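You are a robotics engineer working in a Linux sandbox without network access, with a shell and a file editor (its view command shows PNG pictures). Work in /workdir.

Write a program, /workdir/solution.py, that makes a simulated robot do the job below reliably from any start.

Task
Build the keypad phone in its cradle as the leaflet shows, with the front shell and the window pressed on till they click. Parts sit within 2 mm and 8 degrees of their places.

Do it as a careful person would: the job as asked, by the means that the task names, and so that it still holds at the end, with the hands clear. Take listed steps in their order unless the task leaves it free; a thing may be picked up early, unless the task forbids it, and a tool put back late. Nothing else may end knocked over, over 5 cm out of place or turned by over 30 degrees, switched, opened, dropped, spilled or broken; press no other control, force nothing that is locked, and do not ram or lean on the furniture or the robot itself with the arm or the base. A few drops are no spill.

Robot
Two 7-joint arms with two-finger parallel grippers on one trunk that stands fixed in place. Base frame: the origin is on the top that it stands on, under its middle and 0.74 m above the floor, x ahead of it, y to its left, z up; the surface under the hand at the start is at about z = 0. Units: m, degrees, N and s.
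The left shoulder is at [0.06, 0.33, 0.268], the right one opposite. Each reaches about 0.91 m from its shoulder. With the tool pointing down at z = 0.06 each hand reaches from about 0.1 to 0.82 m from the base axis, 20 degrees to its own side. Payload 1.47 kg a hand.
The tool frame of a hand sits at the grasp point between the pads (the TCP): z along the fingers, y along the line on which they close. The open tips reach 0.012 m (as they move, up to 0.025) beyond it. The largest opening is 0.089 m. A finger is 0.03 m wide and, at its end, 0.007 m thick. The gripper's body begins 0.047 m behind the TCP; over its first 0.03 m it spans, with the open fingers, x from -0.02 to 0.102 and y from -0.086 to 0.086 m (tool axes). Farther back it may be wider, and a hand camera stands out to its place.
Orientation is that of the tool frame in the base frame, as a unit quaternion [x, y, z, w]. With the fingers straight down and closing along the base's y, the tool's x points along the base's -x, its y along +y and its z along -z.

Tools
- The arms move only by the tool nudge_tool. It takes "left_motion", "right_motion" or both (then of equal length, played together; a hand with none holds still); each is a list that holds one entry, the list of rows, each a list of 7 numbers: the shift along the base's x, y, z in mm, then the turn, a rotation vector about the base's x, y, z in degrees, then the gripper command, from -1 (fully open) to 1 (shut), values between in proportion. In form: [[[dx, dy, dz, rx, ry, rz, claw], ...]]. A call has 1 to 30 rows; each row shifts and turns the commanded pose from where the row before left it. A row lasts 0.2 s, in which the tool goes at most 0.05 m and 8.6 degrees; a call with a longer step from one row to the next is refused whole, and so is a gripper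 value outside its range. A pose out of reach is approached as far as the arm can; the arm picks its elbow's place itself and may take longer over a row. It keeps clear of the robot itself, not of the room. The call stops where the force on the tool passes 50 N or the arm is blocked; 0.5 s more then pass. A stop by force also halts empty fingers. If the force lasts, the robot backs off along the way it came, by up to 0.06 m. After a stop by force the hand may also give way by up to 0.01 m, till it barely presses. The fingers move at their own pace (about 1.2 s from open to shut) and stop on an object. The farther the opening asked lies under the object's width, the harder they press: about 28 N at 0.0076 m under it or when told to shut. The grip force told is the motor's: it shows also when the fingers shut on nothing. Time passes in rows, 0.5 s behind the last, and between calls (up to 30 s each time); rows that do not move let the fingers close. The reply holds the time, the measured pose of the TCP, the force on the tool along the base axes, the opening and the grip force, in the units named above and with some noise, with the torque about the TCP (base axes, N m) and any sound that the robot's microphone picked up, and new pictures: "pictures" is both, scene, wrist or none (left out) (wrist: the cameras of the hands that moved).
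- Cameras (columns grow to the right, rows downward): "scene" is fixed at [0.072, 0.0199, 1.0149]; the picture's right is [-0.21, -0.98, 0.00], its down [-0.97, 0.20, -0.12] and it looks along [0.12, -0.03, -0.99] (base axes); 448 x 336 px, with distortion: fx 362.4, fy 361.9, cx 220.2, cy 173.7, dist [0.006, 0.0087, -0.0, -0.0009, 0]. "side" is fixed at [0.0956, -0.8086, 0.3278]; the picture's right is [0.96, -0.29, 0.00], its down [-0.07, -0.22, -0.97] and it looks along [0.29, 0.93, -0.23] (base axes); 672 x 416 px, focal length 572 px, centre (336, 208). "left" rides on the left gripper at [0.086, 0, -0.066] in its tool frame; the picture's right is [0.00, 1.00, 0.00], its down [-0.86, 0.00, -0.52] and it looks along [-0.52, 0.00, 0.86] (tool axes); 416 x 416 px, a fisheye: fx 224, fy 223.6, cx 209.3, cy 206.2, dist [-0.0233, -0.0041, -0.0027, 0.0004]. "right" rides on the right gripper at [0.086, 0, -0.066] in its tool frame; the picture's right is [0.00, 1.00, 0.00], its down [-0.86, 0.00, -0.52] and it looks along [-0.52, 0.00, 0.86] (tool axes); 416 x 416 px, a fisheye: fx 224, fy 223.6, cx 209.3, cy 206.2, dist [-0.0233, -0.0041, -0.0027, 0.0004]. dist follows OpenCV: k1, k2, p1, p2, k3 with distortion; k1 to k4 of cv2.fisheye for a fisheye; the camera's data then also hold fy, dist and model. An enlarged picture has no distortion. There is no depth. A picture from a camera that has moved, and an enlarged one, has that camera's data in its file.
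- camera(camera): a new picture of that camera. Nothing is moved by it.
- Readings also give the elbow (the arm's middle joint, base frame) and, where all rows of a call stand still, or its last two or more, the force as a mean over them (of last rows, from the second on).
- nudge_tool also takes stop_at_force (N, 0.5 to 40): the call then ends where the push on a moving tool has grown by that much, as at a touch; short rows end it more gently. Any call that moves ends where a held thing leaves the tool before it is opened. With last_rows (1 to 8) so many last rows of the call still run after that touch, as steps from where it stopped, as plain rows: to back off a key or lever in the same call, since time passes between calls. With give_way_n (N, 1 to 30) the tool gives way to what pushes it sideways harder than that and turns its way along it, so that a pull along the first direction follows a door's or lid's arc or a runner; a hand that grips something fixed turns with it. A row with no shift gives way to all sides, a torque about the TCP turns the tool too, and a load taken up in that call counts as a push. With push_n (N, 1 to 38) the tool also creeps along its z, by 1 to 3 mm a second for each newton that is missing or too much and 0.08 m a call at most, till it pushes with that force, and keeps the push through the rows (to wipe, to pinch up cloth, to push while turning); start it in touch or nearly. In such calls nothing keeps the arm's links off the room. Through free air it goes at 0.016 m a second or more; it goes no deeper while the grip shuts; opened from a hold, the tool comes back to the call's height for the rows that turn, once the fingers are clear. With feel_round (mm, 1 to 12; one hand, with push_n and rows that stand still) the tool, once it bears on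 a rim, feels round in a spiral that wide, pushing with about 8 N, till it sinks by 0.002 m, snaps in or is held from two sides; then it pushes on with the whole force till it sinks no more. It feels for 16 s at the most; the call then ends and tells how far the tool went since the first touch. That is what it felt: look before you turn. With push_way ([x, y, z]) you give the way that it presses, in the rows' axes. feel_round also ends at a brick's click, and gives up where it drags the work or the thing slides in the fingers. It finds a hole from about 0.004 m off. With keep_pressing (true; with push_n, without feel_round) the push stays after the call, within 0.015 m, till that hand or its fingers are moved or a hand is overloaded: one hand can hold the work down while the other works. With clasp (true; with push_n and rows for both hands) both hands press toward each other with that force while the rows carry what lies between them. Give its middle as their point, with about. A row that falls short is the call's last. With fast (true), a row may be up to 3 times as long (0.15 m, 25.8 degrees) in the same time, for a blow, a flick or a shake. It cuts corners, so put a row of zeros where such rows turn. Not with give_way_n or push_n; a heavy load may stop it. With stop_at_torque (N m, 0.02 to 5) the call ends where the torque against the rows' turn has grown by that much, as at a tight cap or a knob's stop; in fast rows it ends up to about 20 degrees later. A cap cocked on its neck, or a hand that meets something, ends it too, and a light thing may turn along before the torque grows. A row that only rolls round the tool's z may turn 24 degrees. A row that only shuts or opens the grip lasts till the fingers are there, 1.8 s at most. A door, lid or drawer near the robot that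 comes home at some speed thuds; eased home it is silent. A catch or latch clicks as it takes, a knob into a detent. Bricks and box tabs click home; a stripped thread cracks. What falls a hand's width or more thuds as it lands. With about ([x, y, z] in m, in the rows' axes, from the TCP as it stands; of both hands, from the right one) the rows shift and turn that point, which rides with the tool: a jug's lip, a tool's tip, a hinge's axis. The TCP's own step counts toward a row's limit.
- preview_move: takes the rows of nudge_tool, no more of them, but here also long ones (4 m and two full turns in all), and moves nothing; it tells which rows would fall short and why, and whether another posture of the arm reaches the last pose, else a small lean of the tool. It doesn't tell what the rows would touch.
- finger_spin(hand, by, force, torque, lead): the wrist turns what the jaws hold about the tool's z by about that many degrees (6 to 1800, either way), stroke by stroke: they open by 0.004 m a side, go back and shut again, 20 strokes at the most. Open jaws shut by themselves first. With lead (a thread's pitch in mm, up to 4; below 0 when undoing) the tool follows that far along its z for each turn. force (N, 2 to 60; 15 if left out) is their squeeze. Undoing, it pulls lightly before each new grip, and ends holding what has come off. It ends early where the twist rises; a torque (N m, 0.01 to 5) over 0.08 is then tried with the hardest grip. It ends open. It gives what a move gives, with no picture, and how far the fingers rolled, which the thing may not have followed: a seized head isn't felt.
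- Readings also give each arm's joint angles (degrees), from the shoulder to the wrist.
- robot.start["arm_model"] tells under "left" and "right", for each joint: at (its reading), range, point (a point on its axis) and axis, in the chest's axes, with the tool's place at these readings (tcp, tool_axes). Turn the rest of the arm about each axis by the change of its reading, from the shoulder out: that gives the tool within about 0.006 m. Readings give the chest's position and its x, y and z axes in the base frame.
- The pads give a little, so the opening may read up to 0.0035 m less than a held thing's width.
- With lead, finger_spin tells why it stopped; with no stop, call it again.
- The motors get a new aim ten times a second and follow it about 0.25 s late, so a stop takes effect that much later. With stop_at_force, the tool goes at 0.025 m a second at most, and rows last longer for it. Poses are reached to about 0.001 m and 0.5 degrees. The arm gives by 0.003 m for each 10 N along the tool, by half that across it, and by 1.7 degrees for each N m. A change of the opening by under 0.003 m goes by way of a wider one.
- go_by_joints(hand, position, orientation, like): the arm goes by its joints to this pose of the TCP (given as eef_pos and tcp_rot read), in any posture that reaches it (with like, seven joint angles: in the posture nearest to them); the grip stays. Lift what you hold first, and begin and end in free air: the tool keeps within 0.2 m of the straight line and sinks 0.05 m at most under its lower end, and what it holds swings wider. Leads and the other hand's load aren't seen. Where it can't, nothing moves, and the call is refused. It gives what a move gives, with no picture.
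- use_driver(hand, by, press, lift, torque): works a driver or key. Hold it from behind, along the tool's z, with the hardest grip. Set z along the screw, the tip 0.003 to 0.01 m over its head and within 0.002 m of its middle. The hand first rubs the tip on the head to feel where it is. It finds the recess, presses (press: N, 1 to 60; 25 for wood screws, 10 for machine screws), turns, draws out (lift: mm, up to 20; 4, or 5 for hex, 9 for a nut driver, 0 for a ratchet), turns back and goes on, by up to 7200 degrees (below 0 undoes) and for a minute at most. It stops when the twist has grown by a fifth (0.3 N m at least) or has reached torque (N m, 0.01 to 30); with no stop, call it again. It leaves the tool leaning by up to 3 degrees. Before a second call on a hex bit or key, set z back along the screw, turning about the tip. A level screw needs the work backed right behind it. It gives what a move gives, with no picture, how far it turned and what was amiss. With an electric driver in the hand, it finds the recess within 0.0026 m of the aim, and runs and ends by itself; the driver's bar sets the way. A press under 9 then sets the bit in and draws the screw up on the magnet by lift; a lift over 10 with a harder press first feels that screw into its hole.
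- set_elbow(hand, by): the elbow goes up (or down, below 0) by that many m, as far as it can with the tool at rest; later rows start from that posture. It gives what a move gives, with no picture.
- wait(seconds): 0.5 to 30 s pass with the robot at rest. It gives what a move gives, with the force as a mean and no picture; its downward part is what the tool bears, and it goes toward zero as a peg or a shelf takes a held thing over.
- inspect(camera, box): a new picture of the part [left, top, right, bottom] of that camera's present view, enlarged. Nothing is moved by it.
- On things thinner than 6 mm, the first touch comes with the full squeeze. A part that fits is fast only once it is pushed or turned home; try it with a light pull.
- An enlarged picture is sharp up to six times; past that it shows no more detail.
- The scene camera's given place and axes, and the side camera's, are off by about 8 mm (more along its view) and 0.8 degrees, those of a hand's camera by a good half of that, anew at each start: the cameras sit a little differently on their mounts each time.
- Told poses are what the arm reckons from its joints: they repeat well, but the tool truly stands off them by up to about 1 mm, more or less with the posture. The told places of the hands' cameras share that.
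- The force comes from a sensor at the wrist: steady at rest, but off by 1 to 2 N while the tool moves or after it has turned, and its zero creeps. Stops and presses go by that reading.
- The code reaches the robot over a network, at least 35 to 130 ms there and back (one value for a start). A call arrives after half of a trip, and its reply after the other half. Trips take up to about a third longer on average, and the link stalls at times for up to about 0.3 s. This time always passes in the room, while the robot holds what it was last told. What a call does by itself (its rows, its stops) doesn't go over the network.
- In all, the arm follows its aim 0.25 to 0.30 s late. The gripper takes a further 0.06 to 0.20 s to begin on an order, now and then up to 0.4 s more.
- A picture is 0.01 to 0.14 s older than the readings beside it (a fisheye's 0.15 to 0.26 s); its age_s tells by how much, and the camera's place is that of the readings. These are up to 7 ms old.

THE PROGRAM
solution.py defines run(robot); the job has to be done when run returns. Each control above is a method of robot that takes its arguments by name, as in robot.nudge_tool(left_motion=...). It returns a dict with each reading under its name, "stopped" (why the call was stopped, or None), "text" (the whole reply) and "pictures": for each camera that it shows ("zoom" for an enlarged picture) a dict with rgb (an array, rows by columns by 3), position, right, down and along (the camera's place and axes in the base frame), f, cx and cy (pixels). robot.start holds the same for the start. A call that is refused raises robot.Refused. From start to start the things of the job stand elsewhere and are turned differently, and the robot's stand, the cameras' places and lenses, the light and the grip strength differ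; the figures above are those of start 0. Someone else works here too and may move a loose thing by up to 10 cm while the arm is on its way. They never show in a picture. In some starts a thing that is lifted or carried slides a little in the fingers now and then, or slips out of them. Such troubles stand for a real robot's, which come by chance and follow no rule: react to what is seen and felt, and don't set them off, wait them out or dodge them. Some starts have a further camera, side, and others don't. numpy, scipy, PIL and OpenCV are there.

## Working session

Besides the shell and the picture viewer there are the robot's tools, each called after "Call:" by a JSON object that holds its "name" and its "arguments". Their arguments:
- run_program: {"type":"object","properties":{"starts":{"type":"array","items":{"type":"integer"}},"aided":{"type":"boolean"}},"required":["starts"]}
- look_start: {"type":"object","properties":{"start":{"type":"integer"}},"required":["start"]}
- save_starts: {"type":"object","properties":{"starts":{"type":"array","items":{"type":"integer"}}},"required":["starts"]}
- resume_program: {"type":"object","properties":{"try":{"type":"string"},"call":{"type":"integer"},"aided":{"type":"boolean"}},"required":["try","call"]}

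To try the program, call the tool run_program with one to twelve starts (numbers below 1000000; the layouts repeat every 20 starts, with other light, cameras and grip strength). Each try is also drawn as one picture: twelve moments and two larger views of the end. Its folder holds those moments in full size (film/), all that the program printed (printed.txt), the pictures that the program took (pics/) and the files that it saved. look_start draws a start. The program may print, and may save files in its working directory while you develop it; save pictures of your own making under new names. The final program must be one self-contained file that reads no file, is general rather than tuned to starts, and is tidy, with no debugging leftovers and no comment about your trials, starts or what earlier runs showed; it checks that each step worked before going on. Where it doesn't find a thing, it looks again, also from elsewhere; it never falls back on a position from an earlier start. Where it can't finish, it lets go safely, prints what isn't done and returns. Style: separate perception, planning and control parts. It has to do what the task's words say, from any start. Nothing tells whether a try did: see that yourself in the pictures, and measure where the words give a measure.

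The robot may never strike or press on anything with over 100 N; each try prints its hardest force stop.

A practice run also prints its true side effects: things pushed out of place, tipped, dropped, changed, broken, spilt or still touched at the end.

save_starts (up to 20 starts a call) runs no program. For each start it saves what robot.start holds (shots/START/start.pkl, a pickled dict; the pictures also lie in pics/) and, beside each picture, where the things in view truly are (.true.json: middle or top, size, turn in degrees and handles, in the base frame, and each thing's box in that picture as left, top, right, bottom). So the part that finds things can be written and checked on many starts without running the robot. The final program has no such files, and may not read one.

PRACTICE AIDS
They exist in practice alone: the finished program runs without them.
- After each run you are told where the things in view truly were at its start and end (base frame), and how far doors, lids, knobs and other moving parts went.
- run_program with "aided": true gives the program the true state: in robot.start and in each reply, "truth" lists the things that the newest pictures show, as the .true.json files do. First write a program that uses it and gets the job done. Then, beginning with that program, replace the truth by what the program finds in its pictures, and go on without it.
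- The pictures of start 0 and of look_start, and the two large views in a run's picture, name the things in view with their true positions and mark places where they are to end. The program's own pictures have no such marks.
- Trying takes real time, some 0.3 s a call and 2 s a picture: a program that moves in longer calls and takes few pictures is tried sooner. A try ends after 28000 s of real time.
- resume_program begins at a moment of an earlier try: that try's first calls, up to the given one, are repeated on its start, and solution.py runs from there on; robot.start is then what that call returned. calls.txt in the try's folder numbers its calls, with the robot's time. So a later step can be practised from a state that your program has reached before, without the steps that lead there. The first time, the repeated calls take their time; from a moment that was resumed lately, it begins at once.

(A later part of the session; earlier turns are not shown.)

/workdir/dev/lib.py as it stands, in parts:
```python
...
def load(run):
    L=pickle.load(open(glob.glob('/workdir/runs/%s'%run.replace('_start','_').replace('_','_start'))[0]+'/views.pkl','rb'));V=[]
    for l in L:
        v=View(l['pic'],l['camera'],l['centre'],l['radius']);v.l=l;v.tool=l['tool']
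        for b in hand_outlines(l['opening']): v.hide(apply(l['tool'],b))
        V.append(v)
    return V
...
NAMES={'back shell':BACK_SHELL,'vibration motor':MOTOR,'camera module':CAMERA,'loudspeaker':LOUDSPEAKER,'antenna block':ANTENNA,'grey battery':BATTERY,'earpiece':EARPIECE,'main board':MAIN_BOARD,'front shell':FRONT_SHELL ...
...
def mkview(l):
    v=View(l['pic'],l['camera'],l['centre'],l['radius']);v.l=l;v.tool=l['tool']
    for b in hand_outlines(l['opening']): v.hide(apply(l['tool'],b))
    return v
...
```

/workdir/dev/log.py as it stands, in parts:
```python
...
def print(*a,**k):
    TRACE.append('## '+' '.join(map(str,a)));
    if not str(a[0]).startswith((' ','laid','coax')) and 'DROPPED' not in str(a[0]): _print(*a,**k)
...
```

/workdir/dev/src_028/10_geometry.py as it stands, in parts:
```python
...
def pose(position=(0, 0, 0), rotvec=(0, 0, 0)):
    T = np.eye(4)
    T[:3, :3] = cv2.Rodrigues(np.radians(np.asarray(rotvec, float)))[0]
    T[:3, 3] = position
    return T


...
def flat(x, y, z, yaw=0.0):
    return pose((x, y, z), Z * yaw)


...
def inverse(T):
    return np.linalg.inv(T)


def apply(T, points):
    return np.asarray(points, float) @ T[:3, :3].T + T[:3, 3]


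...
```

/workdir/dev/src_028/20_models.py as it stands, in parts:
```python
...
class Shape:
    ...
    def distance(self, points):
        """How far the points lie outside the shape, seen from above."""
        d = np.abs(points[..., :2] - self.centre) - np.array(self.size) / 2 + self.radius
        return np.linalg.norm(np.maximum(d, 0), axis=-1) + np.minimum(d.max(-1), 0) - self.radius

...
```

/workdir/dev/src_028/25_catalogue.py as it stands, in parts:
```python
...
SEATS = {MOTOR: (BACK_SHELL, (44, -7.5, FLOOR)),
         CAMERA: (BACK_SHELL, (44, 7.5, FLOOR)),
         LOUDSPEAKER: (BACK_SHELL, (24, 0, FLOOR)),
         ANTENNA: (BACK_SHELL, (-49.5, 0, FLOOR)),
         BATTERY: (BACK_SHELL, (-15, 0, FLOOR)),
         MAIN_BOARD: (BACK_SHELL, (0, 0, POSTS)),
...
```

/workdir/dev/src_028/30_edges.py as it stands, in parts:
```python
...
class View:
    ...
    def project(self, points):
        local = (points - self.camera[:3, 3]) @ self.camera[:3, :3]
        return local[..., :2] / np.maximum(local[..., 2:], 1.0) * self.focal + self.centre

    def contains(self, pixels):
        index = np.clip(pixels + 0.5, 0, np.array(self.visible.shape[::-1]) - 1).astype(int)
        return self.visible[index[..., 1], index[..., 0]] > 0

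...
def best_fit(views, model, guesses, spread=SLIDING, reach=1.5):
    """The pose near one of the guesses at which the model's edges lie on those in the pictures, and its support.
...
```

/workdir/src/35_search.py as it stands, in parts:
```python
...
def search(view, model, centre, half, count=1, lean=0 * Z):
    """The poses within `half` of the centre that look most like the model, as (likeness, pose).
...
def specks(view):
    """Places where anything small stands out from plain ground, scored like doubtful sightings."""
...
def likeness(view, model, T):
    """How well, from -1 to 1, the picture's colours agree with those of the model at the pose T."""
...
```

```bash
cd /workdir && cat dev/p.sh dev/ed.py dev/build.py; W=900 dev/p.sh 029_104 "= front" | head -c 3500; echo; W=700 dev/p.sh 029_102 "= ear" "= key" | head -c 6000
```

```text
#!/bin/bash
# p.sh 014_22 [from] [to]
grep "^##" /workdir/runs/${1/_/_start}/trace.txt | cut -c3- | sed -n "/${2:-cradle}/,/${3:-ZZZZ}/p" | tr -s ' ' | sed 's/\[ /[/g; s/ \]/]/g' | awk '/=====|Trying|measured|Giving|survey|laid/{printf "\n"} {printf "%s;",$0}' | cut -c1-${W:-600}; echo
def sub(f,a,b):
    import glob
    f=glob.glob('/workdir/src/%s*'%f)[0]
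    s=open(f).read();assert s.count(a)==1,(f,a,s.count(a));open(f,'w').write(s.replace(a,b))
def between(f,a,b,new):
    import glob
    f=glob.glob('/workdir/src/%s*'%f)[0]
    s=open(f).read();i=s.index(a);j=s.index(b,i) if b else len(s);open(f,'w').write(s[:i]+new+s[j:])
import glob,sys
parts=[open(f).read().strip('\n') for f in sorted(glob.glob('/workdir/src/*.py'))]
parts+=[open(f'/workdir/dev/{n}.py').read() for n in sys.argv[1:]]
open('/workdir/solution.py','w').write('\n\n\n'.join(parts).rstrip('\n')+'\n')

 ===== front shell t=827 real 1474;
 v145 measured front shell right 0.89 [423.8 -222.9 5.] y-100.4 t0.0 TRUE 424,-223,11 y-100 t0; plan right cost 0.0 w47 bite 5.1 drop 0.0 off 0 tilt 0 0 ; touch -0.1; v146 confirm 0.88 [-0. -0.3 -0.]; settle False 1 [0.2 0.3 0.3]; grip 47.2 12N ; v147 in hand 0.77 [-0.2 -0.1 0. 0. 0. 0.] TRUE 293,20,41 y-90 t0 exp [293.2 19.8 39.8]; v148 seat 0.30 [0. 0. 0.]; heard snap; feel True [0.3 -0.1 5.3]; feel True [-0.2 -0.5 7.5]; feel True [-0.2 0.3 5.]; feel True [0.5 0.1 8.2]; feel True [0.3 0. 7.1]; feel True [0.4 0.4 11.1];
 laid down front shell;
 v150 measured front shell right 0.91 [424.4 -222.1 5.] y-100.8 t0.0 TRUE 424,-222,15 y-101 t0; plan right cost 0.0 w47 bite 5.1 drop 0.0 off 0 tilt 0 0 ; touch 3.6; v151 confirm 0.74 [-0.5 -1.1 -0.1]; settle False 1 [-0.3 -0.1 0.1]; grip 46.8 12N ; ! the front shell slipped out of the fingers;
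 Trying again: the front shell slipped out of the fingers.;
 v152 measured front shell right 0.00 NONE near [293. 20. 8.] TRUE 383,-89,13 y-95 t3;
 v164 measured front shell right 0.73 [382.6 -89.5 7.8] y-94.9 t0.0 TRUE 383,-89,13 y-95 t3; plan right cost 0.0 w47 bite 5.1 drop 0.0 off 0 tilt 0 0 ; touch 1.6; v165 confirm 0.50 [-0.3 -1.1 0.4]; settle False 1 [-0.3 0.3 0.]; ! the fingers did not get hold of the front shell;
 Trying again: the fingers did not get hold of the front shell.;
 v167 measured front shell right 0.76 [387.4 -89.9 8.] y-96.6 t2.6 TRUE 387,-89,13 y-96 t3; plan right cost 11.8 w47 bite 5.1 drop 0.0 off 2 tilt 15 None ; v168 confirm 0.67 [-0. 0.2 0.]; feel False [0.5 0.3 0.1]; grip 48.4 20N ; ! the front shell slipped out of the fingers;
 Trying again: the front shell slipped out of the fingers.;
 v169 measured front shell right 0.00 NONE near [174. 120. 8.] TRUE 271,84,24 y110 t9;
 v181 measured front shell right 0.78 [271.5 82.4 19.] y109.9 t9.6 TRUE 271,84,24 y110 t9; plan right cost 10.1 w47 bite 5.1 drop 0.0 off 0 tilt 10 None ; v182 confirm 0.71 [-0.1 -0.3 0.1]; feel False [-0.1 0.4 -0.1]; grip 47.2 12N ; feel True [0.2 0.5 7.4];
 laid down front shell;
 v184 measured front shell right 0.77 [153.6 138.6 0.] y109.2 t0.0 TRUE 154,139,10 y109 t0; plan right cost 0.0 w47 bite 5.1 drop 0.0 off 0 tilt 0 0 ; feel True [-0. 0.7 1.5]; touch 4.3; v185 confirm 0.76 [0.7 0.1 0.1]; feel True [-0.1 0.6 3.5]; settle True 3 [0. -0.8 3.4]; ! something is in the fingers' way beside the front ;
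 Trying again: something is in the fingers' way beside the front shell.;
 v187 measured front shell right 0.74 [154.8 139.1 0.] y109.1 t0.0 TRUE 155,140,10 y109 t0; plan right cost 0.0 w47 bite 5.1 drop 0.0 off 0 tilt 0 0 ; touch 4.3; v188 confirm 0.72 [0.1 0.4 0.]; feel True [-0.1 -0.2 3.3]; settle False 4 [-0.6 -0.2 0.1]; grip 46.8 12N ; v189 in hand 0.74 [-0.2 -0. -0. -0. 0.1 0.5] TRUE 293,20,41 y-91 t0 exp [293.4 20.3 40.1]; v190 seat 0.00 [0. 0. 0.]; feel True [0.2 0.1 2.3]; v191 confirm 0.78 [-0. -0.5 -0.1]; touch -0.2; v192 seat 0.00 [0. 0. 0.]; v193 confirm 0.76 [-0.3 -0.5 -0.1]; PRESSED -0.25 1; off [0.3 0.5 0.1]; done TRUE 293,20,22 y-90 t0;
 ===== display window t=1150 real 1953;
 v195 measured display window right 0.27 NONE near [371. -173. 12.] TRUE 103,156,1 y-71 t180;
 v207 measured display window right 0.35 NONE near [284. -239. 4.] TRUE 103,156,1 y-71 t180;
 v209 measured display window right 0.30 NONE near [301. -152. 12.] TRUE 103,156,1 y-71 t180;
 v211 measured display window right 0.19 NONE near [367. -172. 0.] TRUE 103,156,1 y-71 t180;
 v223 measured d

 ===== earpiece t=607 real 1208;
 v113 measured earpiece left 0.80 [233.1 39. 0.] y59.9 t0.0 TRUE 233,40,2 y60 t0; plan left cost 2.3 w6 bite 3.7 drop 1.8 off 0 tilt 0 0 ; touch 0.4; v114 confirm 1.00 [-0.7 -0. -0.1]; settle False 3 [-0.4 -0. 0.1]; grip 6.1 4N ; ! the earpiece slipped out of the fingers;
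 Trying again: the earpiece slipped out of the fingers.;
 v116 measured earpiece left 0.90 [242.2 42.4 0.] y31.0 t0.0 TRUE 242,44,2 y31 t0; plan left cost 4.7 w14 bite 3.7 drop 3.5 off -4 tilt 0 0 ; touch 0.4; v117 confirm 1.00 [0.7 0.9 0.2]; settle False 1 [0. 0.2 0.2]; grip 14.1 12N ; v118 in hand 0.75 [-0.3 0.2 0. -0. 0.3 0.7] TRUE 293,71,39 y-91 t0 exp [294. 69.8 39.3]; v119 seat 0.36 [0.1 0.5 -0.1]; settle False 4 [0.1 0.3 -0.5]; v120 confirm 0.41 [-0.5 0. -3.2]; touch 0.6; touch -0.6; v121 seat 0.53 [-0.1 -0.5 0.1]; v122 confirm 0.71 [0.3 0.3 -1.]; PRESSED -0.57 0; off [-0.3 -0.3 1.]; done TRUE 293,71,23 y-90 t0;
 ===== display t=719 real 1348;
 v124 measured display left 0.72 [222.3 -117.2 12.] y-65.5 t0.0 TRUE 222,-116,14 y-65 t0; plan left cost 2.3 w35 bite 4.2 drop 2.3 off 0 tilt 0 0 ; touch 0.9; v125 confirm 0.71 [-0.6 -0.3 0.1]; settle False 1 [0.5 -0.2 0.2]; grip 34.9 11N ; ! the display slipped out of the fingers;
 Trying again: the display slipped out of the fingers.;
 v127 measured display left 0.33 NONE near [293. 81. 8.] TRUE 293,32,10 y-90 t23;
 v139 measured display left 0.73 [293.5 32.2 9.1] y-90.1 t23.3 TRUE 293,32,10 y-90 t23; plan left cost 10.9 w35 bite 4.2 drop 0.0 off 8 tilt 23 None ; v140 confirm 0.84 [0.4 -0.3 0.1]; feel False [-0.1 -0.3 0.5]; grip 34.9 11N ; feel True [-0.2 0. 4.9];
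 laid down display;
 v142 measured display left 0.90 [194. 101.2 0.] y-90.6 t0.0 TRUE 193,102,2 y-90 t0; plan left cost 2.3 w35 bite 3.7 drop 1.8 off 0 tilt 0 0 ; touch 0.7; v143 confirm 0.90 [0.2 -0.2 0.]; settle False 1 [-0.4 0.3 0.3]; grip 34.9 12N ; v144 in hand 0.74 [0.1 0.1 -0. 0. -0.3 0.6] TRUE 294,98,39 y-91 t0 exp [294.1 96.8 40.3]; v145 seat 0.81 [-0.4 0.8 0.1]; feel True [-0. -0.2 1.9]; settle True 5 [-0.5 0.7 2.1]; feel True [-0. -0.6 1.7]; settle True 3 [-0.6 0.2 1.6]; settle False 8 [0.4 -0.3 0.5]; v146 confirm 0.45 [0.2 0.3 -1.3]; touch 3.6; touch 3.7; v147 seat 0.62 [0.5 -0.2 0.3]; v148 confirm 0.44 [0. 0.3 -1.]; PRESSED 3.68 0; ! the display does not sit in its seat;
 Trying again: the display does not sit in its seat.;
 v150 measured display left 0.93 [294.2 97.5 23.9] y-89.8 t7.1 TRUE 294,99,25 y-90 t7; coax display [-0.1 0.1 -2.5 7.1 0.2 -0.]; touch -0.7; v151 confirm 0.50 [-0.9 -1.9 -0.8]; touch 3.5; touch 3.4; v152 seat 0.61 [-0.3 -0.1 0.]; v153 confirm 0.50 [-1.2 -0.5 -0.7]; PRESSED 3.38 0; ! the display does not sit in its seat;
 Trying again: the display does not sit in its seat.;
 v155 measured display left 0.90 [293.2 101.4 24.3] y-89.9 t5.0 TRUE 292,103,26 y-90 t5; coax display [0.6 -3.9 -3. 5. -0.1 0.1]; touch -0.8; v156 confirm 0.42 [-0.7 2.4 -1.2]; touch 3.6; touch 3.6; v157 seat 0.55 [0. -1. 0.1]; v158 confirm 0.41 [-0.2 -1.6 -0.6]; PRESSED 3.58 0; ! the display does not sit in its seat;
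 Trying again: the display does not sit in its seat.;
 v160 measured display left 0.90 [294.2 94.8 24.2] y-89.1 t7.5 TRUE 294,96,25 y-89 t7; plan left cost 10.1 w35 bite 4.2 drop 0.0 off 0 tilt 8 None ; v161 confirm 0.86 [-0.1 0.1 -0.]; feel False [-0. -0.1 0.2]; grip 34.9 12N ; feel True [0.1 -0.3 4.7];
 laid down display;
 v163 measured display left 0.88 [193.6 97.5 0.] y-89.8 t0.0 TRUE 193,98,2 y-90 t0; plan left cost 2.3 w35 bite 3.7 drop 1.8 off 0 tilt 0 0 ; touch 0.7; v164 confirm 0.83 [0.3 -0.3 0.]; settle False 1 [-0.1 0.2 0.1]; grip 34.9 11N ; v165 in hand 0.81 [0.2 0.1 -0. 0.1 -0.4 0.1] TRUE 293,98,39 y-90 t0 exp [293.8 96.4 39.9]; v166 seat 0.81 [-0.2 0.1 -0.1]; settle False 6 [0. 0.2 -0.]; v167 confirm 0.41 [-0.6 0.4 -1.6]; touch 3.7; touch 3.5; v168 seat 0.70 [-0.1 -0.1 -0.]; v169 confirm 0.42 [-0.4 0.1 -1.3]; PRESSED 3.48 0; ! the display does not sit in its seat;
 Trying again: the display does not sit in its seat.;
 v171 measured display left 0.92 [293.6 96.8 24.] y-89.9 t6.9 TRUE 293,98,25 y-90 t7; coax display [-0.1 -0.3 -2.6 6.9 0.1 0.1]; touch -0.8; v172 confirm 0.44 [-0.1 0.3 -1.4]; touch 3.5; touch 3.7; v173 seat 0.69 [0.2 0.3 0.1]; v174 confirm 0.45 [-0.2 0.4 -1.1]; PRESSED 3.68 0; ! the display does not sit in its seat;
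 Trying again: the display does not sit in its seat.;
 v176 measured display left 0.84 [293.9 96.9 24.4] y-89.7 t7.0 TRUE 293,98,25 y-90 t7; coax display [-0.2 -0.1 -3. 7. 0.2 -0.]; touch -1.6; v177 confirm 0.42 [-0.4 0.2 0.8]; touch 3.8; touch 3.6; v178 seat 0.69 [-0.1 -0.3 0.]; v179 confirm 0.46 [0.1 0.1 0.8]; PRESSED 3.58 0; ! the display does not sit in its seat;
 Trying again: the display does not sit in its seat.;
 v181 measured display left 0.94 [293. 97. 24.3] y-90.2 t6.3 TRUE 293,98,25 y-90 t6; plan left cost 10.1 w35 bite 4.2 drop 0.0 off 0 tilt 6 None ; v182 confirm 0.97 [0.2 0.2 -0.1]; feel False [-0.3 -0.2 0.1]; grip 35.2 11N ; feel True [-0.2 0.4 4.6];
 laid down display;
 v184 measured display left 0.87 [193.1 98.3 0.] y-91.2 t0.0 TRUE 193,99,2 y-91 t0; plan left cost 2.3 w35 bite 3.7 drop 1.8 off 0 tilt 0 0 ; touch 1.0; v185 confirm 0.90 [0.4 -0.2 0.1]; settle False 1 [-0. -0.6 0.]; grip 34.9 11N ; v186 in hand 0.86 [-0.3 0.1 0. 0.1 -0.3 0.5] TRUE 292,97,39 y-90 t0 exp [292.7 96.7 40.4]; v187 seat 0.79 [-0.2 0.1 -0.1]; feel True [1.1 -0.5 1.9]; settle True 6 [-0.7 -0.4 1.8]; settle False 6 [-0.2 0.1 0.1]; v188 confirm 0.42 [0.2 -0.1 1.]; touch 3.6; touch 3.6; v189 seat 0.71 [0.4 -0.1 -0.1]; v190 confirm 0.43 [-0.7 0.5 -1.4]; PRESSED 3.58 0; ! the display does not sit in its seat;
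 Trying again: the display does not sit in its seat.;
 v192 measured display left 0.94 [293.6 96.8 24.2] y-90.0 t7.1 TRUE 293,98,25 y-90 t7; coax display [0.3 -0.4 -2.8 7.1 0.1 0.2]; touch -1.1; v193 confirm 0.41 [0.2 -0.5 1.9]; touch 3.9; touch 3.4; v194 seat 0.63 [-0.1 -0.1 0.1]; v195 confirm 0.43 [-0.1 -1.5 1.8]; PRESSED 3.38 0; !
```

```bash
cd /workdir && cat src/55_grasps.py; ls; df -h . | tail -1; du -sh tries 2>/dev/null
```

```text
# --------------------------------------------------------------------------------------
# Planning: grasps
# --------------------------------------------------------------------------------------

ROOM_TO_PICK, ROOM_TO_RELEASE = 6, 4        # how much wider than a part the fingers open
BITE = 4.2                                  # how far below a part's top the fingertips should reach
CLEARANCE = 0.6                             # of opening fingers over the phone, which they would drag along
COST_OF_REGRASP = 10                        # of setting a part aside first, to take it anew


class Relief:
    """The height of everything near a place, widened by a margin."""

    HALF, STEP = 80, 0.5

    def __init__(self, centre, things, margin):
        points = grid(centre, self.HALF, self.STEP)
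        self.corner, self.heights = points[0, 0], np.zeros(points.shape[:2])
        for model, T in things.items():
            if np.linalg.norm(T[:2, 3] - centre[:2]) < model.radius + 1.5 * self.HALF:
                for solid in model.solids:
                    top = T @ pose(Z * solid.profile[0][1])
                    local = (points - top[:2, 3]) @ np.linalg.pinv(top[:2, :2]).T
                    heights = np.where(solid.distance(local) < margin, local @ top[2, :2] + top[2, 3], 0)
                    self.heights = np.maximum(self.heights, heights)

    def under(self, points):
        index = np.clip(np.round((points[:, :2] - self.corner) / self.STEP).astype(int), 0, len(self.heights) - 1)
        return self.heights[index[:, 0], index[:, 1]]

    def headroom(self, points):
        """How far the points can sink before one of them touches."""
        return np.min(points[:, 2] - self.under(points))


def finger_sweep(shut, opening):
    """Points on the fingers' ends and edges, in the tool's frame, between two openings."""
    half = FINGER_WIDTH / 2
    outline = [(x, 0) for x in np.linspace(-half, half, 31)]
    outline += itertools.product((-half, half), np.arange(1.5, 25, 1.5))
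    outline += [(x, 7) for x in np.linspace(-half, half, 11)]
    return np.array([(x, side * y, tip_reach(shut) - back) for x, back in outline for side in (-1, 1)
                     for y in np.linspace(shut / 2, opening / 2 + (6.5 if back < 7 else 12), 9)])


@dataclass
class Grasp:
    """A way to take a part: the tool's pose in the part's frame, the openings before and after,
    and how far the fingertips reach below the part's top.

    With a `seat_yaw` it can also set the part into its seat, turned so, from `drop` above it.
    With a `roll` the hand leans over by that much to lay the part down on another face.
    Where it `is_low`, the hand lies close over the table, and the part has to go onto something raised.
    """
    tool: np.ndarray
    opening: float
    width: float
    bite: float
    cost: float
    seat_yaw: float = None
    drop: float = 0.0
    roll: float = 0.0
    is_low: bool = False


def pinches(model, T, step):
    """Frames between the highest points that fingers could pinch of the part, with y the line of
    closing, every `step` degrees. With each: the part's span along that line, its width once the
    fingers have squared it, and how askew it lies to them."""
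    for heading in range(0, 360, step if model.radius < 35 else 90):
        width, askew = model.size[1 - round(heading / 90) % 2], abs(wrap(heading, 90))
        if askew == 0:
            yield T @ pose(model.top, Z * heading), width, width, 0
        if askew + tilt_of(T) > 3:
            level = flat(*apply(T, model.top), yaw_of(T) + heading)
            _, across, heights = apply(inverse(level) @ T, model.corners).T
            low, high = across.min(), across.max()
            height = min(0, heights[across < low + 0.8].max(), heights[across > high - 0.8].max())
            yield level @ pose((0, (low + high) / 2, height)), high - low, min(width, high - low), askew + 1


def grasps(model, T, others, seat, step, margin):
    """The ways to take the part that lies at T among `others`, and to bring it to its seat if one is given."""
    here = Relief(T[:3, 3], others, margin)
    there = Relief(seat[:3, 3], others, 0.8) if seat is not None and tilt_of(T) < 0.1 else None
    deep, shallow, to_part = max(BITE, model.size[2] / 2), min(BITE, model.size[2] + 2.7), inverse(T)
    for middle, span, width, askew in (pinch for pinch in pinches(model, T, step) if pinch[1] < 70):
        opening = span + ROOM_TO_PICK
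        closing, releasing = finger_sweep(width, opening), finger_sweep(width, width + ROOM_TO_RELEASE)
        for pitch in (0, 8, -8, 15, -15, 22, -22, 32, 45, 55):
            seat_yaws = range(0, 360, model.symmetry) if there and askew == 0 and abs(pitch) < 20 else ()
            choices = {seat_yaw: [] for seat_yaw in (None, *seat_yaws)}
            for offset in np.r_[0, np.outer((-1, 1), (2, 4, 6, 8, 9, 10, 11, 12, 13)).ravel()]:
                tool = middle @ FINGERS_DOWN @ turn(Y, pitch) @ pose((offset, 0, -tip_reach(width)))
                depth = min(deep, here.headroom(apply(tool, closing)) - 0.3)
                for seat_yaw in choices if depth > 0.3 else ():
                    bite, drop, cost = depth, 0, COST_OF_REGRASP
                    if seat_yaw is not None:
                        free = there.headroom(apply(seat @ turn(Z, seat_yaw) @ to_part @ tool, releasing)) - CLEARANCE
                        bite = min(depth, max(free, shallow))
                        drop = max(bite - free, 0)
                        cost = drop + 2 * max(drop - 3.6, 0)
                    cost += ((offset / 9) ** 2 + angle_between(tool[:3, 2], -Z) / 10 + askew / 10 + 4 * (askew > 32)
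                             + 0.5 * (width > min(model.size[:2])) + deep - bite + 6 * max(3.7 - bite, 0))
                    choices[seat_yaw].append(Grasp(to_part @ moved(tool, -Z * bite), opening, width, bite,
                                                   cost, seat_yaw, drop))
            yield from (min(found, key=lambda grasp: grasp.cost) for found in choices.values() if found)


def corner_grasps(model, T, others):
    """Grasps for a part too thin for the bevelled fingertips: the hand lies low, and the fingers' corners nip it."""
    here, rib = Relief(T[:3, 3], others, 1.2), -4.5 * (model is MAIN_BOARD)
    for heading, pitch in itertools.product(range(0, 360, 90), (46, 52, 58, 64)):
        width = model.size[1 - heading // 90 % 2]
        tool = flat(rib, 0, 0.3, heading) @ FINGERS_DOWN @ pose(2 * X, pitch * Y)
        tool, opening = tool @ pose((FINGER_WIDTH / 2, 0, -tip_reach(width))), width + ROOM_TO_PICK
        if width < 70 and 0 < here.headroom(apply(T @ tool, finger_sweep(width, opening))):
            yield Grasp(tool, opening, width, model.size[2], COST_OF_REGRASP + 4 + abs(pitch - 60) / 10, is_low=True)


def rolling_grasps(box, T, others):
    """Grasps with a toppled part at the very corner of the fingers, which can then tip it over."""
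    (thickness, width, height), here = box.size, Relief(T[:3, 3], others, 1.2)
    roll, opening = np.clip(np.degrees(np.arctan2(thickness, height)) + 10, 60, 73), width + ROOM_TO_PICK
    for yaw in range(0, 360, box.symmetry):
        tool = levelled(box, T) @ flat(0, 0, height, yaw + 180) @ FINGERS_DOWN
        tool = tool @ pose((FINGER_WIDTH / 2 - 5.5 + thickness / 2, 0, -tip_reach(width)))
        bite = min(here.headroom(apply(tool, finger_sweep(width, opening))) - 0.4, height - 0.4, 8)
        if tilt_of(T) < 10 and bite > 3.4:
            yield Grasp(inverse(T) @ moved(tool, -bite * Z), opening, width, bite, 0, roll=roll)


def touching_opening(model):
    """How far apart the fingertips are when they lie on the part."""
    return 37 if model is FRONT_SHELL else max(min(model.size[:2]) - 18, 0.6)


def touching(model, T, tool):
    """The tool's pose straight above or below the one given at which the fingertips lie on the part."""
    tips = finger_sweep(*[touching_opening(model)] * 2)
    return moved(tool, -Z * Relief(T[:3, 3], {model: T}, 0).headroom(apply(tool, tips)))


def pressing_poses(model, T, others):
    """Poses of the tool at which its fingertips lie on the part alone, with how far off its middle and off upright."""
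    around, tips = Relief(T[:3, 3], others, 1.3), finger_sweep(*[touching_opening(model)] * 2)
    places = sorted((np.hypot(x, 3 * y), x, y) for x in range(-12, 13, 2) for y in range(-4, 5, 2))
    leaning = itertools.product(range(0, 360, 30), (46, -46)) if model.is_small else ()
    for heading, lean in ((0, 0), (180, 0), (90, 0), (270, 0), *leaning):
        top = flat(*apply(T, model.top), yaw_of(T) + heading) @ FINGERS_DOWN
        middle = touching(model, T, top @ turn(X, lean) @ pose((0, -4 * np.sign(lean), -tip_reach(0))))
        for aside, x, y in places:
            goal = moved(middle, top[:3, :2] @ (x, y))
            if around.headroom(apply(goal, tips)) > -0.2:
                yield aside + abs(lean), goal
                break


def resting_height(model, T, others):
    """The height of what a level part, seen at about the pose T, lies on."""
    relief = Relief(T[:3, 3], others, 0)
    heights = relief.under(grid(T[:3, 3], min(model.size[:2]) / 2, 1).reshape(-1, 2))
    nearest = heights[np.argmin(np.abs(heights - T[2, 3]))]
    return nearest if T[2, 3] - nearest < 5 else T[2, 3]


def stands_out(model, T, others):
    """Whether a thing at the pose T has its top above the others, and so is no piece of one of them."""
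    top = apply(T, model.spots)
    return np.median(top[:, 2] - Relief(T[:3, 3], others, 0).under(top)) > 2.3


def has_room_for_hand(tool, opening, things, room):
    """Whether the gripper's body and the wrist, low over the table, keep clear of all that lies about."""
    spheres = hand_spheres(opening)[[2, 5, 8, 9, 10, 11]]
    centres = apply(tool, spheres[:, :3])
    gaps = [prism_distance(apply(inverse(T), centres), solid.centre, solid.size, 0, -20, solid.profile[0][1])
            for model, T in things.items() for solid in model.solids]
    return np.all(np.min([room.distance(centres), *gaps], axis=0) > spheres[:, 3])


def way_into_the_open(model, T, others, room):
    """The shift that takes a part farthest from all that stands higher than its lowest corner."""
    footprint, lowest = apply(T, model.spots[::7]), apply(T, model.corners)[:, 2].min()

    def crowding(way):
        points = (footprint + np.linspace(way / 5, way, 5)[:, None]).reshape(-1, 3)
        gaps = [other.solids[0].distance(apply(inverse(place), points))
                for other, place in others.items() if place[2, 3] + other.size[2] > lowest + 2]
        return np.sum(np.maximum(30 - np.array([room.distance(points) - 90, *gaps]), 0) ** 2)

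    return min(((20 + 0.6 * model.radius) * turn(Z, yaw)[:3, 0] for yaw in range(0, 360, 20)), key=crowding)


def free_places(model, things, room, near):
    """Places on the bare table with room all round for the part, the nearest and most open first."""
    points = grid(near, 300, 20).reshape(-1, 2)
    points = np.c_[points, np.zeros(len(points))]
    gaps = [room.distance(points) - 60]
    gaps += [solid.distance(apply(inverse(T), points)) for other, T in things.items() for solid in other.solids]
    shortfall = model.radius + 25 - np.min(gaps, axis=0)
    costs = np.linalg.norm(points - near, axis=1) + 20 * np.maximum(shortfall, 0) + 4 * np.maximum(70 - gaps[0], 0)
    order = np.argsort(costs)
    return points[order[shortfall[order] < 18]]
dev
pics
runs
shots
solution.py
src
start0
v
/dev/vda        252G   16G   66G  20% /
```

```bash
cd /workdir && cat dev/lib.py dev/views.py dev/told.py; ls runs | tail -26 | tr '\n' ' '; ls -la runs/029_start102 | head -20; sed -n 1,60p src/30_edges.py
```

```text
import glob,sys,pickle,time
sys.path.insert(0,'/workdir/dev')
for f in sorted(glob.glob('/workdir/src/*.py')): exec(compile(open(f).read(),f,'exec'))
from layouts import layout
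np.set_printoptions(suppress=True,linewidth=200,precision=2)
def true_leaflet(s):
    o=layout(s)['leaflet'];return flat(*np.array(o['centre'][:2])*1000,0,o['yaw']+90)@pose((-96.5,0,0))@turn(Y,-55)
def arms_of(st):
    chest=frame(1000*np.array(st['chest position']),st['chest axes'])
    return [Arm(st['arm_model'][k],chest) for k in('left','right')]
def load(run):
    L=pickle.load(open(glob.glob('/workdir/runs/%s'%run.replace('_start','_').replace('_','_start'))[0]+'/views.pkl','rb'));V=[]
    for l in L:
        v=View(l['pic'],l['camera'],l['centre'],l['radius']);v.l=l;v.tool=l['tool']
        for b in hand_outlines(l['opening']): v.hide(apply(l['tool'],b))
        V.append(v)
    return V
def draw(view,items,sc=2,reach=0.6):
    im=(view.rgb*(0.6+0.4*view.visible[...,None])*1.2).clip(0,255).astype(np.uint8)[...,::-1]
    im=cv2.resize(im,None,fx=sc,fy=sc,interpolation=cv2.INTER_CUBIC)
    for model,T in items:
        e=Edges(view,model,T,reach)
        for p,m in zip(view.project(apply(T,e.points)),e.misses(T)):
            cv2.circle(im,tuple(np.round((p+.5)*sc-.5).astype(int).tolist()),1,(0,255,0) if abs(m)<1 else (0,0,255),-1)
    return im
def show(ims,cols=3,out='a'):
    H=max(i.shape[0] for i in ims);W=max(i.shape[1] for i in ims);m=np.zeros((-(-len(ims)//cols)*H,min(cols,len(ims))*W,3),np.uint8)
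    for k,i in enumerate(ims): m[k//cols*H:k//cols*H+i.shape[0],k%cols*W:k%cols*W+i.shape[1]]=i
    cv2.imwrite(f'/workdir/v/{out}.png',m)
NAMES={'back shell':BACK_SHELL,'vibration motor':MOTOR,'camera module':CAMERA,'loudspeaker':LOUDSPEAKER,'antenna block':ANTENNA,'grey battery':BATTERY,'earpiece':EARPIECE,'main board':MAIN_BOARD,'front shell':FRONT_SHELL,'display window':WINDOW,'small display':DISPLAY,'key mat':KEY_MAT}
def truth_of(s): return {NAMES[n]:flat(*np.array(o['centre'][:2])*1000,o['foot_top_z'][0]*1000,o['yaw']) for n,o in layout(s).items() if n in NAMES}
def desc(T): return '%s y%.1f t%.1f'%(T[:3,3],yaw_of(T),tilt_of(T))
import re
BYNAME={m.name:m for m in SEATS}
def pairs(run):
    out=[];last=None
    for l in open(glob.glob('/workdir/runs/%s'%run.replace('_start','_').replace('_','_start'))[0]+'/printed.txt'):
        g=re.match(r' *\[view (\d+)',l)
        if g: last=int(g[1])
        g=re.match(r'measured ([a-z ]+) (left|right)',l)
        if g: out.append((BYNAME[g[1]],last-1))
    return out
def mkview(l):
    v=View(l['pic'],l['camera'],l['centre'],l['radius']);v.l=l;v.tool=l['tool']
    for b in hand_outlines(l['opening']): v.hide(apply(l['tool'],b))
    return v
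def all_cases():
    for k,c in pickle.load(open('/workdir/dev/cases.pkl','rb')).items():
        c['m']=BYNAME[c['model']];c['key']=k;yield c
import sys,pickle,cv2,numpy as np,glob
# views.py run ids... [run ids...] (a-b ranges) ; out v/a.png
ims=[]
for a in sys.argv[1:]:
    if '_' in a: L=pickle.load(open(glob.glob('/workdir/runs/%s*'%a.replace('_','_start',1).replace('startstart','start'))[0]+'/views.pkl','rb'));continue
    if '-' in a: x,y=a.split('-');ids=range(int(x),min(int(y)+1,len(L)))
    else: ids=[int(a)]
    ims+=[(i,L[i]['pic']['rgb']) for i in ids]
n=len(ims);cols=min(n,4 if n<=12 else 6);S=416 if n<=3 else 330 if n<=12 else 260
m=np.zeros((-(-n//cols)*S,cols*S,3),np.uint8)
for k,(i,im) in enumerate(ims):
    im=cv2.resize(im[...,::-1],(S,S),interpolation=cv2.INTER_AREA);cv2.putText(im,str(i),(3,14),0,.5,(0,255,255))
    m[k//cols*S:k//cols*S+S,k%cols*S:k%cols*S+S]=im
cv2.imwrite('/workdir/v/a.png',m)
exec(open('/workdir/dev/lib.py').read())
import json,os
def told(run):
    d='/workdir/runs/'+run.replace('_','_start')+'/pics/';V=[]
    for f in sorted(glob.glob(d+'*zoom.png'),key=lambda f:int(os.path.basename(f).split('_')[0])):
        j=json.load(open(f[:-3]+'json'));cam=frame(1000*np.array(j['position']),[j[k] for k in('right','down','along')])
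        ray=cam[:3,:3]@[(208-j['cx'])/j['f'],(208-j['cy'])/j['f'],1];s=(5-cam[2,3])/ray[2]
        V.append((f,j,cam,cam[:3,3]+s*ray,208*s/j['f']))
    return V
def view_of(v,radius=None):
    f,j,cam,c,r=v;return View({**j,'rgb':cv2.imread(f)[...,::-1].copy()},cam,c,radius or r)
027_start20 027_start33 028_start101 028_start103 028_start106 028_start108 028_start109 028_start112 028_start114 028_start119 028_start120 028_start33 028_start76 028_start78 029_start102 029_start104 029_start105 029_start107 029_start110 029_start111 029_start113 029_start115 029_start116 029_start117 029_start118 029_start121 total 115428
drwxr-xr-x   4 agent agent      4096 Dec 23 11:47 .
drwxr-xr-x 126 agent agent      4096 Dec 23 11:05 ..
-rw-r--r--   1 agent agent     25564 Jan  1  1970 calls.txt
drwxr-xr-x   2 agent agent      4096 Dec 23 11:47 film
-rw-r--r--   1 agent agent   1175461 Jan  1  1970 film.png
drwxr-xr-x   2 agent agent     20480 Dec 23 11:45 pics
-rw-r--r--   1 agent agent       896 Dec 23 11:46 printed.txt
-rw-r--r--   1 agent agent    108014 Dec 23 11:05 solution.py
-rw-r--r--   1 agent agent     96265 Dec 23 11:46 trace.txt
-rw-r--r--   1 agent agent 116747904 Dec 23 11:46 views.pkl
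# --------------------------------------------------------------------------------------
# Perception: pictures, and fitting a model's edges to them
# --------------------------------------------------------------------------------------

class View:
    """A picture without distortion of what lies within `radius` of `target`, and the camera's pose."""

    def __init__(self, picture, camera, target, radius):
        self.rgb = cv2.GaussianBlur(picture["rgb"].astype(np.float32), (0, 0), 0.7)
        self.focal = picture["f"]
        self.centre = np.array([picture["cx"], picture["cy"]])
        self.camera, self.target, self.radius = camera, target, radius
        self.visible = np.pad(np.ones(np.array(self.rgb.shape[:2]) - 6, np.uint8), 3)

    def hide(self, corners):
        """Leaves out of the picture what lies behind the convex body with these corners."""
        cv2.fillConvexPoly(self.visible, cv2.convexHull(self.project(corners).astype(np.int32)), 0)

    def project(self, points):
        local = (points - self.camera[:3, 3]) @ self.camera[:3, :3]
        return local[..., :2] / np.maximum(local[..., 2:], 1.0) * self.focal + self.centre

    def contains(self, pixels):
        index = np.clip(pixels + 0.5, 0, np.array(self.visible.shape[::-1]) - 1).astype(int)
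        return self.visible[index[..., 1], index[..., 0]] > 0

    def colours(self, pixels):
        """The colours at a two-dimensional array of pixels."""
        return cv2.remap(self.rgb, pixels.astype(np.float32), None, cv2.INTER_LINEAR,
                         borderMode=cv2.BORDER_REPLICATE)

    def pixel_size(self, point):
        return max((point - self.camera[:3, 3]) @ self.camera[:3, 2], 1.0) / self.focal


def fisheye_box(lens, points):
    """The box of a hand camera's picture whose enlargement shows the points, given in the camera's frame."""
    slopes = points[:, :2] / points[:, 2:]
    half = max(np.ptp(slopes, axis=0).max() / 2, 0.16)
    corners = (slopes.min(axis=0) + slopes.max(axis=0)) / 2 + half * np.array([(-1, -1), (-1, 1), (1, -1), (1, 1)])
    angle = np.arctan(np.linalg.norm(corners, axis=1, keepdims=True))
    bent = angle * np.polyval([*lens["dist"][::-1], 1], angle ** 2)
    pixels = unit(corners) * bent * lens["f"] + (lens["cx"], lens["cy"])
    box = np.clip(np.sort(pixels, axis=0)[1:3], [[0], [50]], len(lens["rgb"]) - np.array([[50], [0]]))
    return box.round().astype(int).ravel().tolist()


def outline_in(view, model, T):
    """The points of a model that form its edges in a picture, and the outward normals there in the picture."""
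    rims = view.project(apply(T, model.rims))
    top = model.rims[:, 0]
    along = unit(view.project(apply(T, top + 0.1 * np.cross(Z, model.normals))) - rims[:, 0])
    outward = view.project(apply(T, top + 0.1 * model.normals)) - rims[:, 0]
    normals = along[:, ::-1] * [1, -1]
    normals *= np.sign(np.sum(normals * outward, axis=1))[:, None]
    outermost = np.argmax(np.sum(rims * normals[:, None], axis=2), axis=1)
    return model.rims[np.arange(len(rims)), outermost], normals


class Edges:
```

```bash
cd /workdir && cat > dev/t8.py <<'E'
exec(open('/workdir/dev/lib.py').read())
import os
for d in sorted(glob.glob('/workdir/runs/02[89]_*')):
    if not os.path.exists(d+'/views.pkl'): continue
    L=pickle.load(open(d+'/views.pkl','rb'))
    wide=[i for i,l in enumerate(L[:-9]) if l['radius']==240 and L[i+1]['radius']==100]
    if len(wide)<=3: continue
    fam=np.array([T[:2,3] for w in wide[:3] for l in L[w+1:w+10] for _,T in specks(mkview(l))])
    print(d[-12:],'familiar',len(fam))
    for w in wide[3:6]:
        tr=L[w+9]['truth'];tr0=L[wide[2]+9]['truth']
        things={NAMES[n]:flat(*np.array(o['centre'][:2])*1000,0,o['yaw']) for n,o in tr.items() if n in NAMES}
        sp=sorted([s for l in L[w+1:w+10] for s in specks(mkview(l))],key=score_of,reverse=True)
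        seen=[];out=[];nold=0
        for s,T in sp:
            if any(np.linalg.norm(T[:2,3]-p)<10 for p in seen): continue
            seen.append(T[:2,3])
            dn=np.linalg.norm(fam-T[:2,3],axis=1).min()
            gap,m=min(((m.solids[0].distance(apply(inverse(P),T[:3,3])),m.name) for m,P in things.items()))
            if dn<8: nold+=1
            else: out.append('%.2f(%d,%d)d%d%s'%(s,*T[:2,3],dn,' '+m[:6]+'%d'%gap if gap<12 else ''))
        print('  v%d'%w,L[w]['centre'][:2].round(),'old',nold,'new',len(out),'; '.join(out[:12]))
E
python3 dev/t8.py | cut -c1-330
```

```text
028_start109 familiar 177
  v48 [315. -74.] old 37 new 20 0.62(497,-196)d19; 0.60(156,-260)d8 key ma-1; 0.59(311,-254)d9 front -10; 0.59(489,76)d10; 0.58(485,40)d10; 0.58(366,-88)d51 vibrat0; 0.58(547,94)d40; 0.58(564,-152)d23; 0.58(564,118)d26; 0.58(284,-253)d14 front -9; 0.57(475,-120)d10; 0.57(540,-262)d15
  v86 [254.  89.] old 21 new 29 0.62(477,84)d8; 0.62(37,-62)d70; 0.61(245,-50)d29 back s-33; 0.59(493,90)d14; 0.59(461,-115)d17; 0.58(487,46)d15; 0.58(477,-79)d22; 0.57(311,41)d8 batter3; 0.57(234,11)d12 back s-27; 0.57(467,101)d11; 0.56(479,-2)d18; 0.56(455,-133)d13
028_start112 familiar 166
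  v83 [206. -82.] old 18 new 34 0.63(305,-103)d30 back s-23; 0.62(232,-34)d17 antenn-3; 0.62(15,-294)d51; 0.61(292,-129)d15 back s-28; 0.59(249,-234)d15 displa-6; 0.58(261,-270)d11 displa4; 0.58(256,-145)d24 back s0; 0.58(295,-257)d23 displa-10; 0.57(368,-276)d15 front -21; 0.57(244,-274)d11 displa5; 0.57(376,-223)d8 front 3; 0.
/028_start76 familiar 173
  v46 [ 201. -477.] old 14 new 34 0.63(263,-617)d118; 0.62(341,-662)d171; 0.62(228,-513)d23; 0.62(418,-662)d181; 0.61(307,-539)d48; 0.61(323,-539)d48; 0.60(259,-634)d135; 0.59(337,-596)d105; 0.59(312,-501)d14; 0.59(208,-691)d193; 0.58(355,-682)d192; 0.58(202,-635)d137
  v62 [100. 200.] old 13 new 30 0.58(31,229)d47 vibrat0; 0.57(319,223)d15 main b1; 0.57(-67,0)d276; 0.56(322,119)d12 main b0; 0.56(-14,326)d94; 0.56(-102,289)d163; 0.56(-53,23)d253; 0.56(-31,326)d108; 0.56(320,151)d19 main b0; 0.56(-64,337)d142; 0.55(-47,335)d126; 0.55(94,277)d9
  v76 [129. 153.] old 17 new 35 0.67(-8,342)d95; 0.60(145,173)d47 vibrat-2; 0.59(-23,326)d102; 0.58(70,-9)d149; 0.57(-87,-38)d278; 0.57(322,120)d10 main b0; 0.57(319,222)d15 main b0; 0.57(32,282)d32; 0.57(350,0)d24 batter3; 0.57(334,229)d8 main b6; 0.56(360,223)d24 main b2; 0.56(-3,326)d87
/028_start78 familiar 185
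  v70 [ 246. -426.] old 13 new 40 0.63(365,-480)d41; 0.61(389,-611)d170; 0.61(179,-264)d9 key ma-4; 0.60(253,-449)d25; 0.60(252,-582)d147; 0.60(464,-610)d179; 0.60(401,-644)d204; 0.59(360,-449)d13; 0.59(256,-639)d201; 0.59(385,-545)d104; 0.58(249,-566)d133; 0.58(276,-457)d24
  v83 [100. 200.] old 8 new 40 0.59(-132,316)d207; 0.59(-77,302)d150; 0.59(-104,309)d178; 0.58(-61,298)d134; 0.58(67,-17)d154; 0.57(313,75)d12 back s-16; 0.57(-51,292)d123; 0.57(-56,-4)d259; 0.56(296,297)d21 main b6; 0.56(147,274)d54; 0.56(298,-1)d34 back s-31; 0.56(268,45)d19 back s-11
  v96 [ 100. -200.] old 14 new 26 0.60(292,-21)d20 back s-35; 0.58(311,-19)d14 back s-18; 0.57(-63,6)d268; 0.57(245,-189)d21 displa-8; 0.57(116,-330)d10; 0.56(-48,-179)d152; 0.56(329,-154)d10 front 6; 0.56(-31,-17)d231; 0.55(-51,-12)d250; 0.55(-68,-184)d166; 0.55(32,-286)d41; 0.55(-128,-365)d201
029_start102 familiar 184
  v58 [290.  75.] old 32 new 20 0.61(285,74)d46 back s-28; 0.57(530,5)d8; 0.57(426,212)d11 loudsp0; 0.57(538,74)d32; 0.57(339,-113)d29 front -6; 0.57(470,217)d24; 0.57(504,-23)d16; 0.56(506,-5)d20; 0.56(498,-42)d11; 0.56(513,135)d29; 0.56(509,170)d12; 0.56(317,94)d41 back s-11
  v128 [293.  81.] old 23 new 32 0.66(291,83)d49 back s-34; 0.61(494,217)d10; 0.59(541,217)d12; 0.58(332,-21)d12; 0.58(514,257)d14; 0.58(500,286)d12; 0.58(505,94)d10; 0.57(500,57)d10; 0.57(512,-49)d9; 0.57(537,89)d22; 0.57(290,46)d25 displa-5; 0.57(339,-111)d30 front -7
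029_start104 familiar 157
  v59 [291. -22.] old 24 new 19 0.68(298,24)d34 back s-30; 0.58(283,-21)d9 back s-26; 0.58(307,-141)d9 displa-6; 0.58(309,-181)d18 displa5; 0.58(322,-166)d23 displa-2; 0.57(282,-224)d19 key ma-4; 0.57(524,-137)d8; 0.56(527,-88)d19; 0.56(524,163)d8; 0.56(523,34)d16; 0.56(515,-76)d8; 0.56(505,72)d8
  v153 [293.  20.] old 20 new 16 0.62(313,-143)d12; 0.59(382,-84)d41 back s-35; 0.58(290,-109)d14; 0.57(354,-133)d17 back s-11; 0.57(530,-41)d9; 0.56(532,-147)d15; 0.56(404,-153)d23 back s-8; 0.56(435,-135)d9; 0.56(377,-57)d47 back s-27; 0.56(534,-23)d13; 0.56(369,-33)d38 back s-17; 0.55(421,206)d17
  v170 [174. 120.] old 3 new 32 0.59(299,74)d9 back s-12; 0.58(254,-47)d8; 0.57(280,22)d22 back s-17; 0.57(304,28)d38 back s-15; 0.57(326,57)d29 back s7; 0.57(422,269)d26; 0.57(-26,332)d115; 0.56(283,98)d9 back s-18; 0.56(249,115)d21 back s-26; 0.56(267,125)d25 back s-24; 0.56(263,30)d11 back s-10; 0.56(-53,268)d127
029_start105 familiar 141
  v58 [293.  55.] old 22 new 20 0.64(231,218)d28 camera-2; 0.59(355,-24)d12 batter-2; 0.56(534,60)d12; 0.56(376,-143)d11 front -3; 0.56(539,-27)d21; 0.56(356,-154)d8 front -2; 0.56(317,-14)d17 back s-11; 0.55(375,1)d8 batter2; 0.55(406,-10)d13 batter1; 0.55(393,7)d10 batter2; 0.55(540,3)d14; 0.55(375,-159)d14 front -15
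  v88 [250. 238.] old 20 new 12 0.57(310,65)d17 back s-18; 0.57(300,294)d22 main b-10; 0.56(277,65)d16 back s-20; 0.56(291,313)d18 main b-10; 0.56(499,164)d14; 0.56(268,310)d12 antenn2; 0.56(309,329)d16 main b-8; 0.55(170,313)d44; 0.55(26,277)d34; 0.55(43,269)d16; 0.55(335,232)d14 main b4; 0.54(325,84)d19 back s-3
  v114 [100. 200.] old 8 new 22 0.64(317,65)d19 back s-12; 0.60(296,-13)d18 back s-33; 0.59(282,66)d16 back s-25; 0.57(-63,-21)d220; 0.57(300,66)d16 back s-29; 0.56(-84,123)d204; 0.56(-115,115)d232; 0.56(313,6)d35 back s-16; 0.56(-68,127)d190; 0.56(261,98)d8 back s0; 0.56(288,86)d10 back s-12; 0.55(171,313)d44
029_start110 familiar 174
  v48 [416.  75.] old 27 new 28 0.69(652,-46)d103; 0.65(663,85)d119; 0.63(560,-20)d25; 0.62(661,114)d115; 0.62(459,13)d41 vibrat-2; 0.61(285,-136)d12 front -6; 0.61(261,-129)d11 front -6; 0.60(620,3)d82; 0.60(625,25)d82; 0.59(648,-27)d100; 0.59(557,-47)d9; 0.59(615,-97)d71
029_start116 familiar 185
  v46 [ 171. -190.] old 21 new 36 0.66(0,-334)d89; 0.63(-31,-334)d115; 0.63(15,-292)d109; 0.59(167,-315)d12 key ma-5; 0.58(313,-320)d8 front 5; 0.57(320,-302)d19 front -4; 0.57(321,-254)d29 front -3; 0.57(-1,-300)d112; 0.57(180,-197)d10 displa-3; 0.57(229,-231)d8 displa-8; 0.57(312,-198)d8 front 4; 0.57(350,2)d23 batter2
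  v60 [100. 200.] old 18 new 22 0.60(-135,217)d215; 0.60(-116,212)d198; 0.59(291,275)d8 loudsp-2; 0.57(229,18)d9 back s-22; 0.56(-99,197)d188; 0.56(31,229)d62 vibrat0; 0.56(-83,204)d170; 0.56(-55,198)d148; 0.56(349,23)d9 batter2; 0.55(115,330)d16; 0.55(20,216)d79 vibrat10; 0.55(331,203)d19 main b-14
  v74 [ 100. -200.] old 18 new 29 0.60(93,-381)d9; 0.58(-99,-165)d216; 0.58(319,-299)d21 front -5; 0.57(228,-224)d15 displa-7; 0.57(-70,24)d127; 0.57(190,-311)d8 key ma-4; 0.56(115,-330)d10; 0.56(-51,-10)d105; 0.56(275,-300)d12 front 2; 0.56(-64,3)d118; 0.56(-33,-15)d87; 0.56(98,-287)d53
029_start118 familiar 179
  v71 [ 186. -151.] old 23 new 28 0.67(-5,-338)d89; 0.66(-20,-364)d93; 0.64(-35,-339)d115; 0.63(14,-292)d84; 0.61(303,-1)d27 back s-26; 0.59(291,-27)d13 back s-30; 0.59(183,-278)d12 key ma-3; 0.58(34,-281)d64; 0.57(336,-213)d29 front -4; 0.57(335,-261)d16 front -7; 0.57(243,-187)d12 displa-6; 0.57(291,-262)d8 front 4
  v86 [100. 200.] old 11 new 35 0.59(-80,183)d191; 0.58(-69,-22)d264; 0.57(284,253)d28 main b-17; 0.57(314,66)d17 back s-15; 0.57(272,255)d16 main b-12; 0.57(287,87)d10 back s-11; 0.56(276,276)d16 main b-12; 0.56(-49,173)d170; 0.56(299,272)d22 main b-5; 0.56(280,67)d14 back s-23; 0.56(274,185)d9 main b1; 0.56(271,-5)d25 back s-1
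  v99 [ 100. -200.] old 19 new 32 0.64(-5,-333)d92; 0.62(-35,-333)d118; 0.61(14,-291)d84; 0.59(290,-24)d13 back s-33; 0.58(293,-4)d27 back s-36; 0.58(335,-212)d28 front -5; 0.58(-66,-2)d270; 0.58(335,-259)d17 front -6; 0.57(313,-277)d11 front 3; 0.57(193,-282)d16 key ma0; 0.57(-3,-301)d101; 0.57(293,-162)d9 front 1
```

```bash
cd /workdir && cat > dev/t9.py <<'E'
exec(open('/workdir/dev/lib.py').read())
import os,collections
R=collections.defaultdict(list)
for d in sorted(glob.glob('/workdir/runs/02[89]_*')):
    if not os.path.exists(d+'/views.pkl'): continue
    L=pickle.load(open(d+'/views.pkl','rb'))
    for i,l in enumerate(L[:150]):
        f=l.get('fits')
        if not f or len(f)!=1 or f[0][0] not in('back shell','main board') or not 40<=l['radius']<45 or l['opening']<55: continue
        v=mkview(l);base=NAMES[f[0][0]];B=f[0][1]
        for n,m in NAMES.items():
            if m in SEATS and SEATS[m][0] is base and m.radius<40 and n in l['truth']:
                T=B@pose(SEATS[m][1])
                if v.contains(v.project(apply(T,m.spots))).mean()<0.9: continue
                there=np.linalg.norm(1000*np.array(l['truth'][n]['centre'][:2])-T[:2,3])<3
                R[m.name,there].append((search(v,m,T[:3,3],2.5)[0][0],likeness(v,m,T),best_fit([v],m,[T],reach=1.2)[1]))
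for k in sorted(R):
    a=np.array(R[k]);print(k,len(a),'min',a.min(0),'med',np.median(a,0),'max',a.max(0))
E
python3 dev/t9.py
```

```text
('antenna block', np.True_) 42 min [0.47 0.24 0.77] med [0.64 0.74 1.  ] max [0.78 0.91 1.  ]
('battery', np.False_) 22 min [ 0.21 -0.19  0.18] med [ 0.23 -0.09  0.3 ] max [0.58 0.6  0.35]
('battery', np.True_) 20 min [0.76 0.71 0.8 ] med [0.78 0.8  0.84] max [0.81 0.86 0.96]
('camera module', np.False_) 22 min [0.19 0.17 0.13] med [0.3  0.26 0.15] max [0.41 0.46 0.23]
('camera module', np.True_) 55 min [ 0.62 -0.13  0.33] med [0.91 0.67 1.  ] max [0.97 0.85 1.  ]
('display', np.False_) 3 min [ 0.34 -0.19  0.21] med [ 0.37 -0.16  0.23] max [ 0.37 -0.09  0.24]
('display', np.True_) 19 min [0.54 0.32 0.43] med [0.7  0.46 0.91] max [0.83 0.81 0.95]
('earpiece', np.False_) 1 min [0.49 0.46 0.21] med [0.49 0.46 0.21] max [0.49 0.46 0.21]
('earpiece', np.True_) 38 min [0.74 0.53 0.5 ] med [0.91 0.91 0.72] max [0.94 0.97 1.  ]
('key mat', np.True_) 20 min [0.52 0.36 0.73] med [0.56 0.43 0.87] max [0.75 0.6  0.98]
('loudspeaker', np.False_) 55 min [0.16 0.05 0.23] med [0.33 0.19 0.3 ] max [0.49 0.37 0.57]
('loudspeaker', np.True_) 42 min [0.91 0.65 0.57] med [0.94 0.87 0.64] max [0.96 0.99 0.83]
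('vibration motor', np.True_) 77 min [0.67 0.62 0.24] med [0.9  0.83 0.48] max [0.94 0.96 0.71]
```

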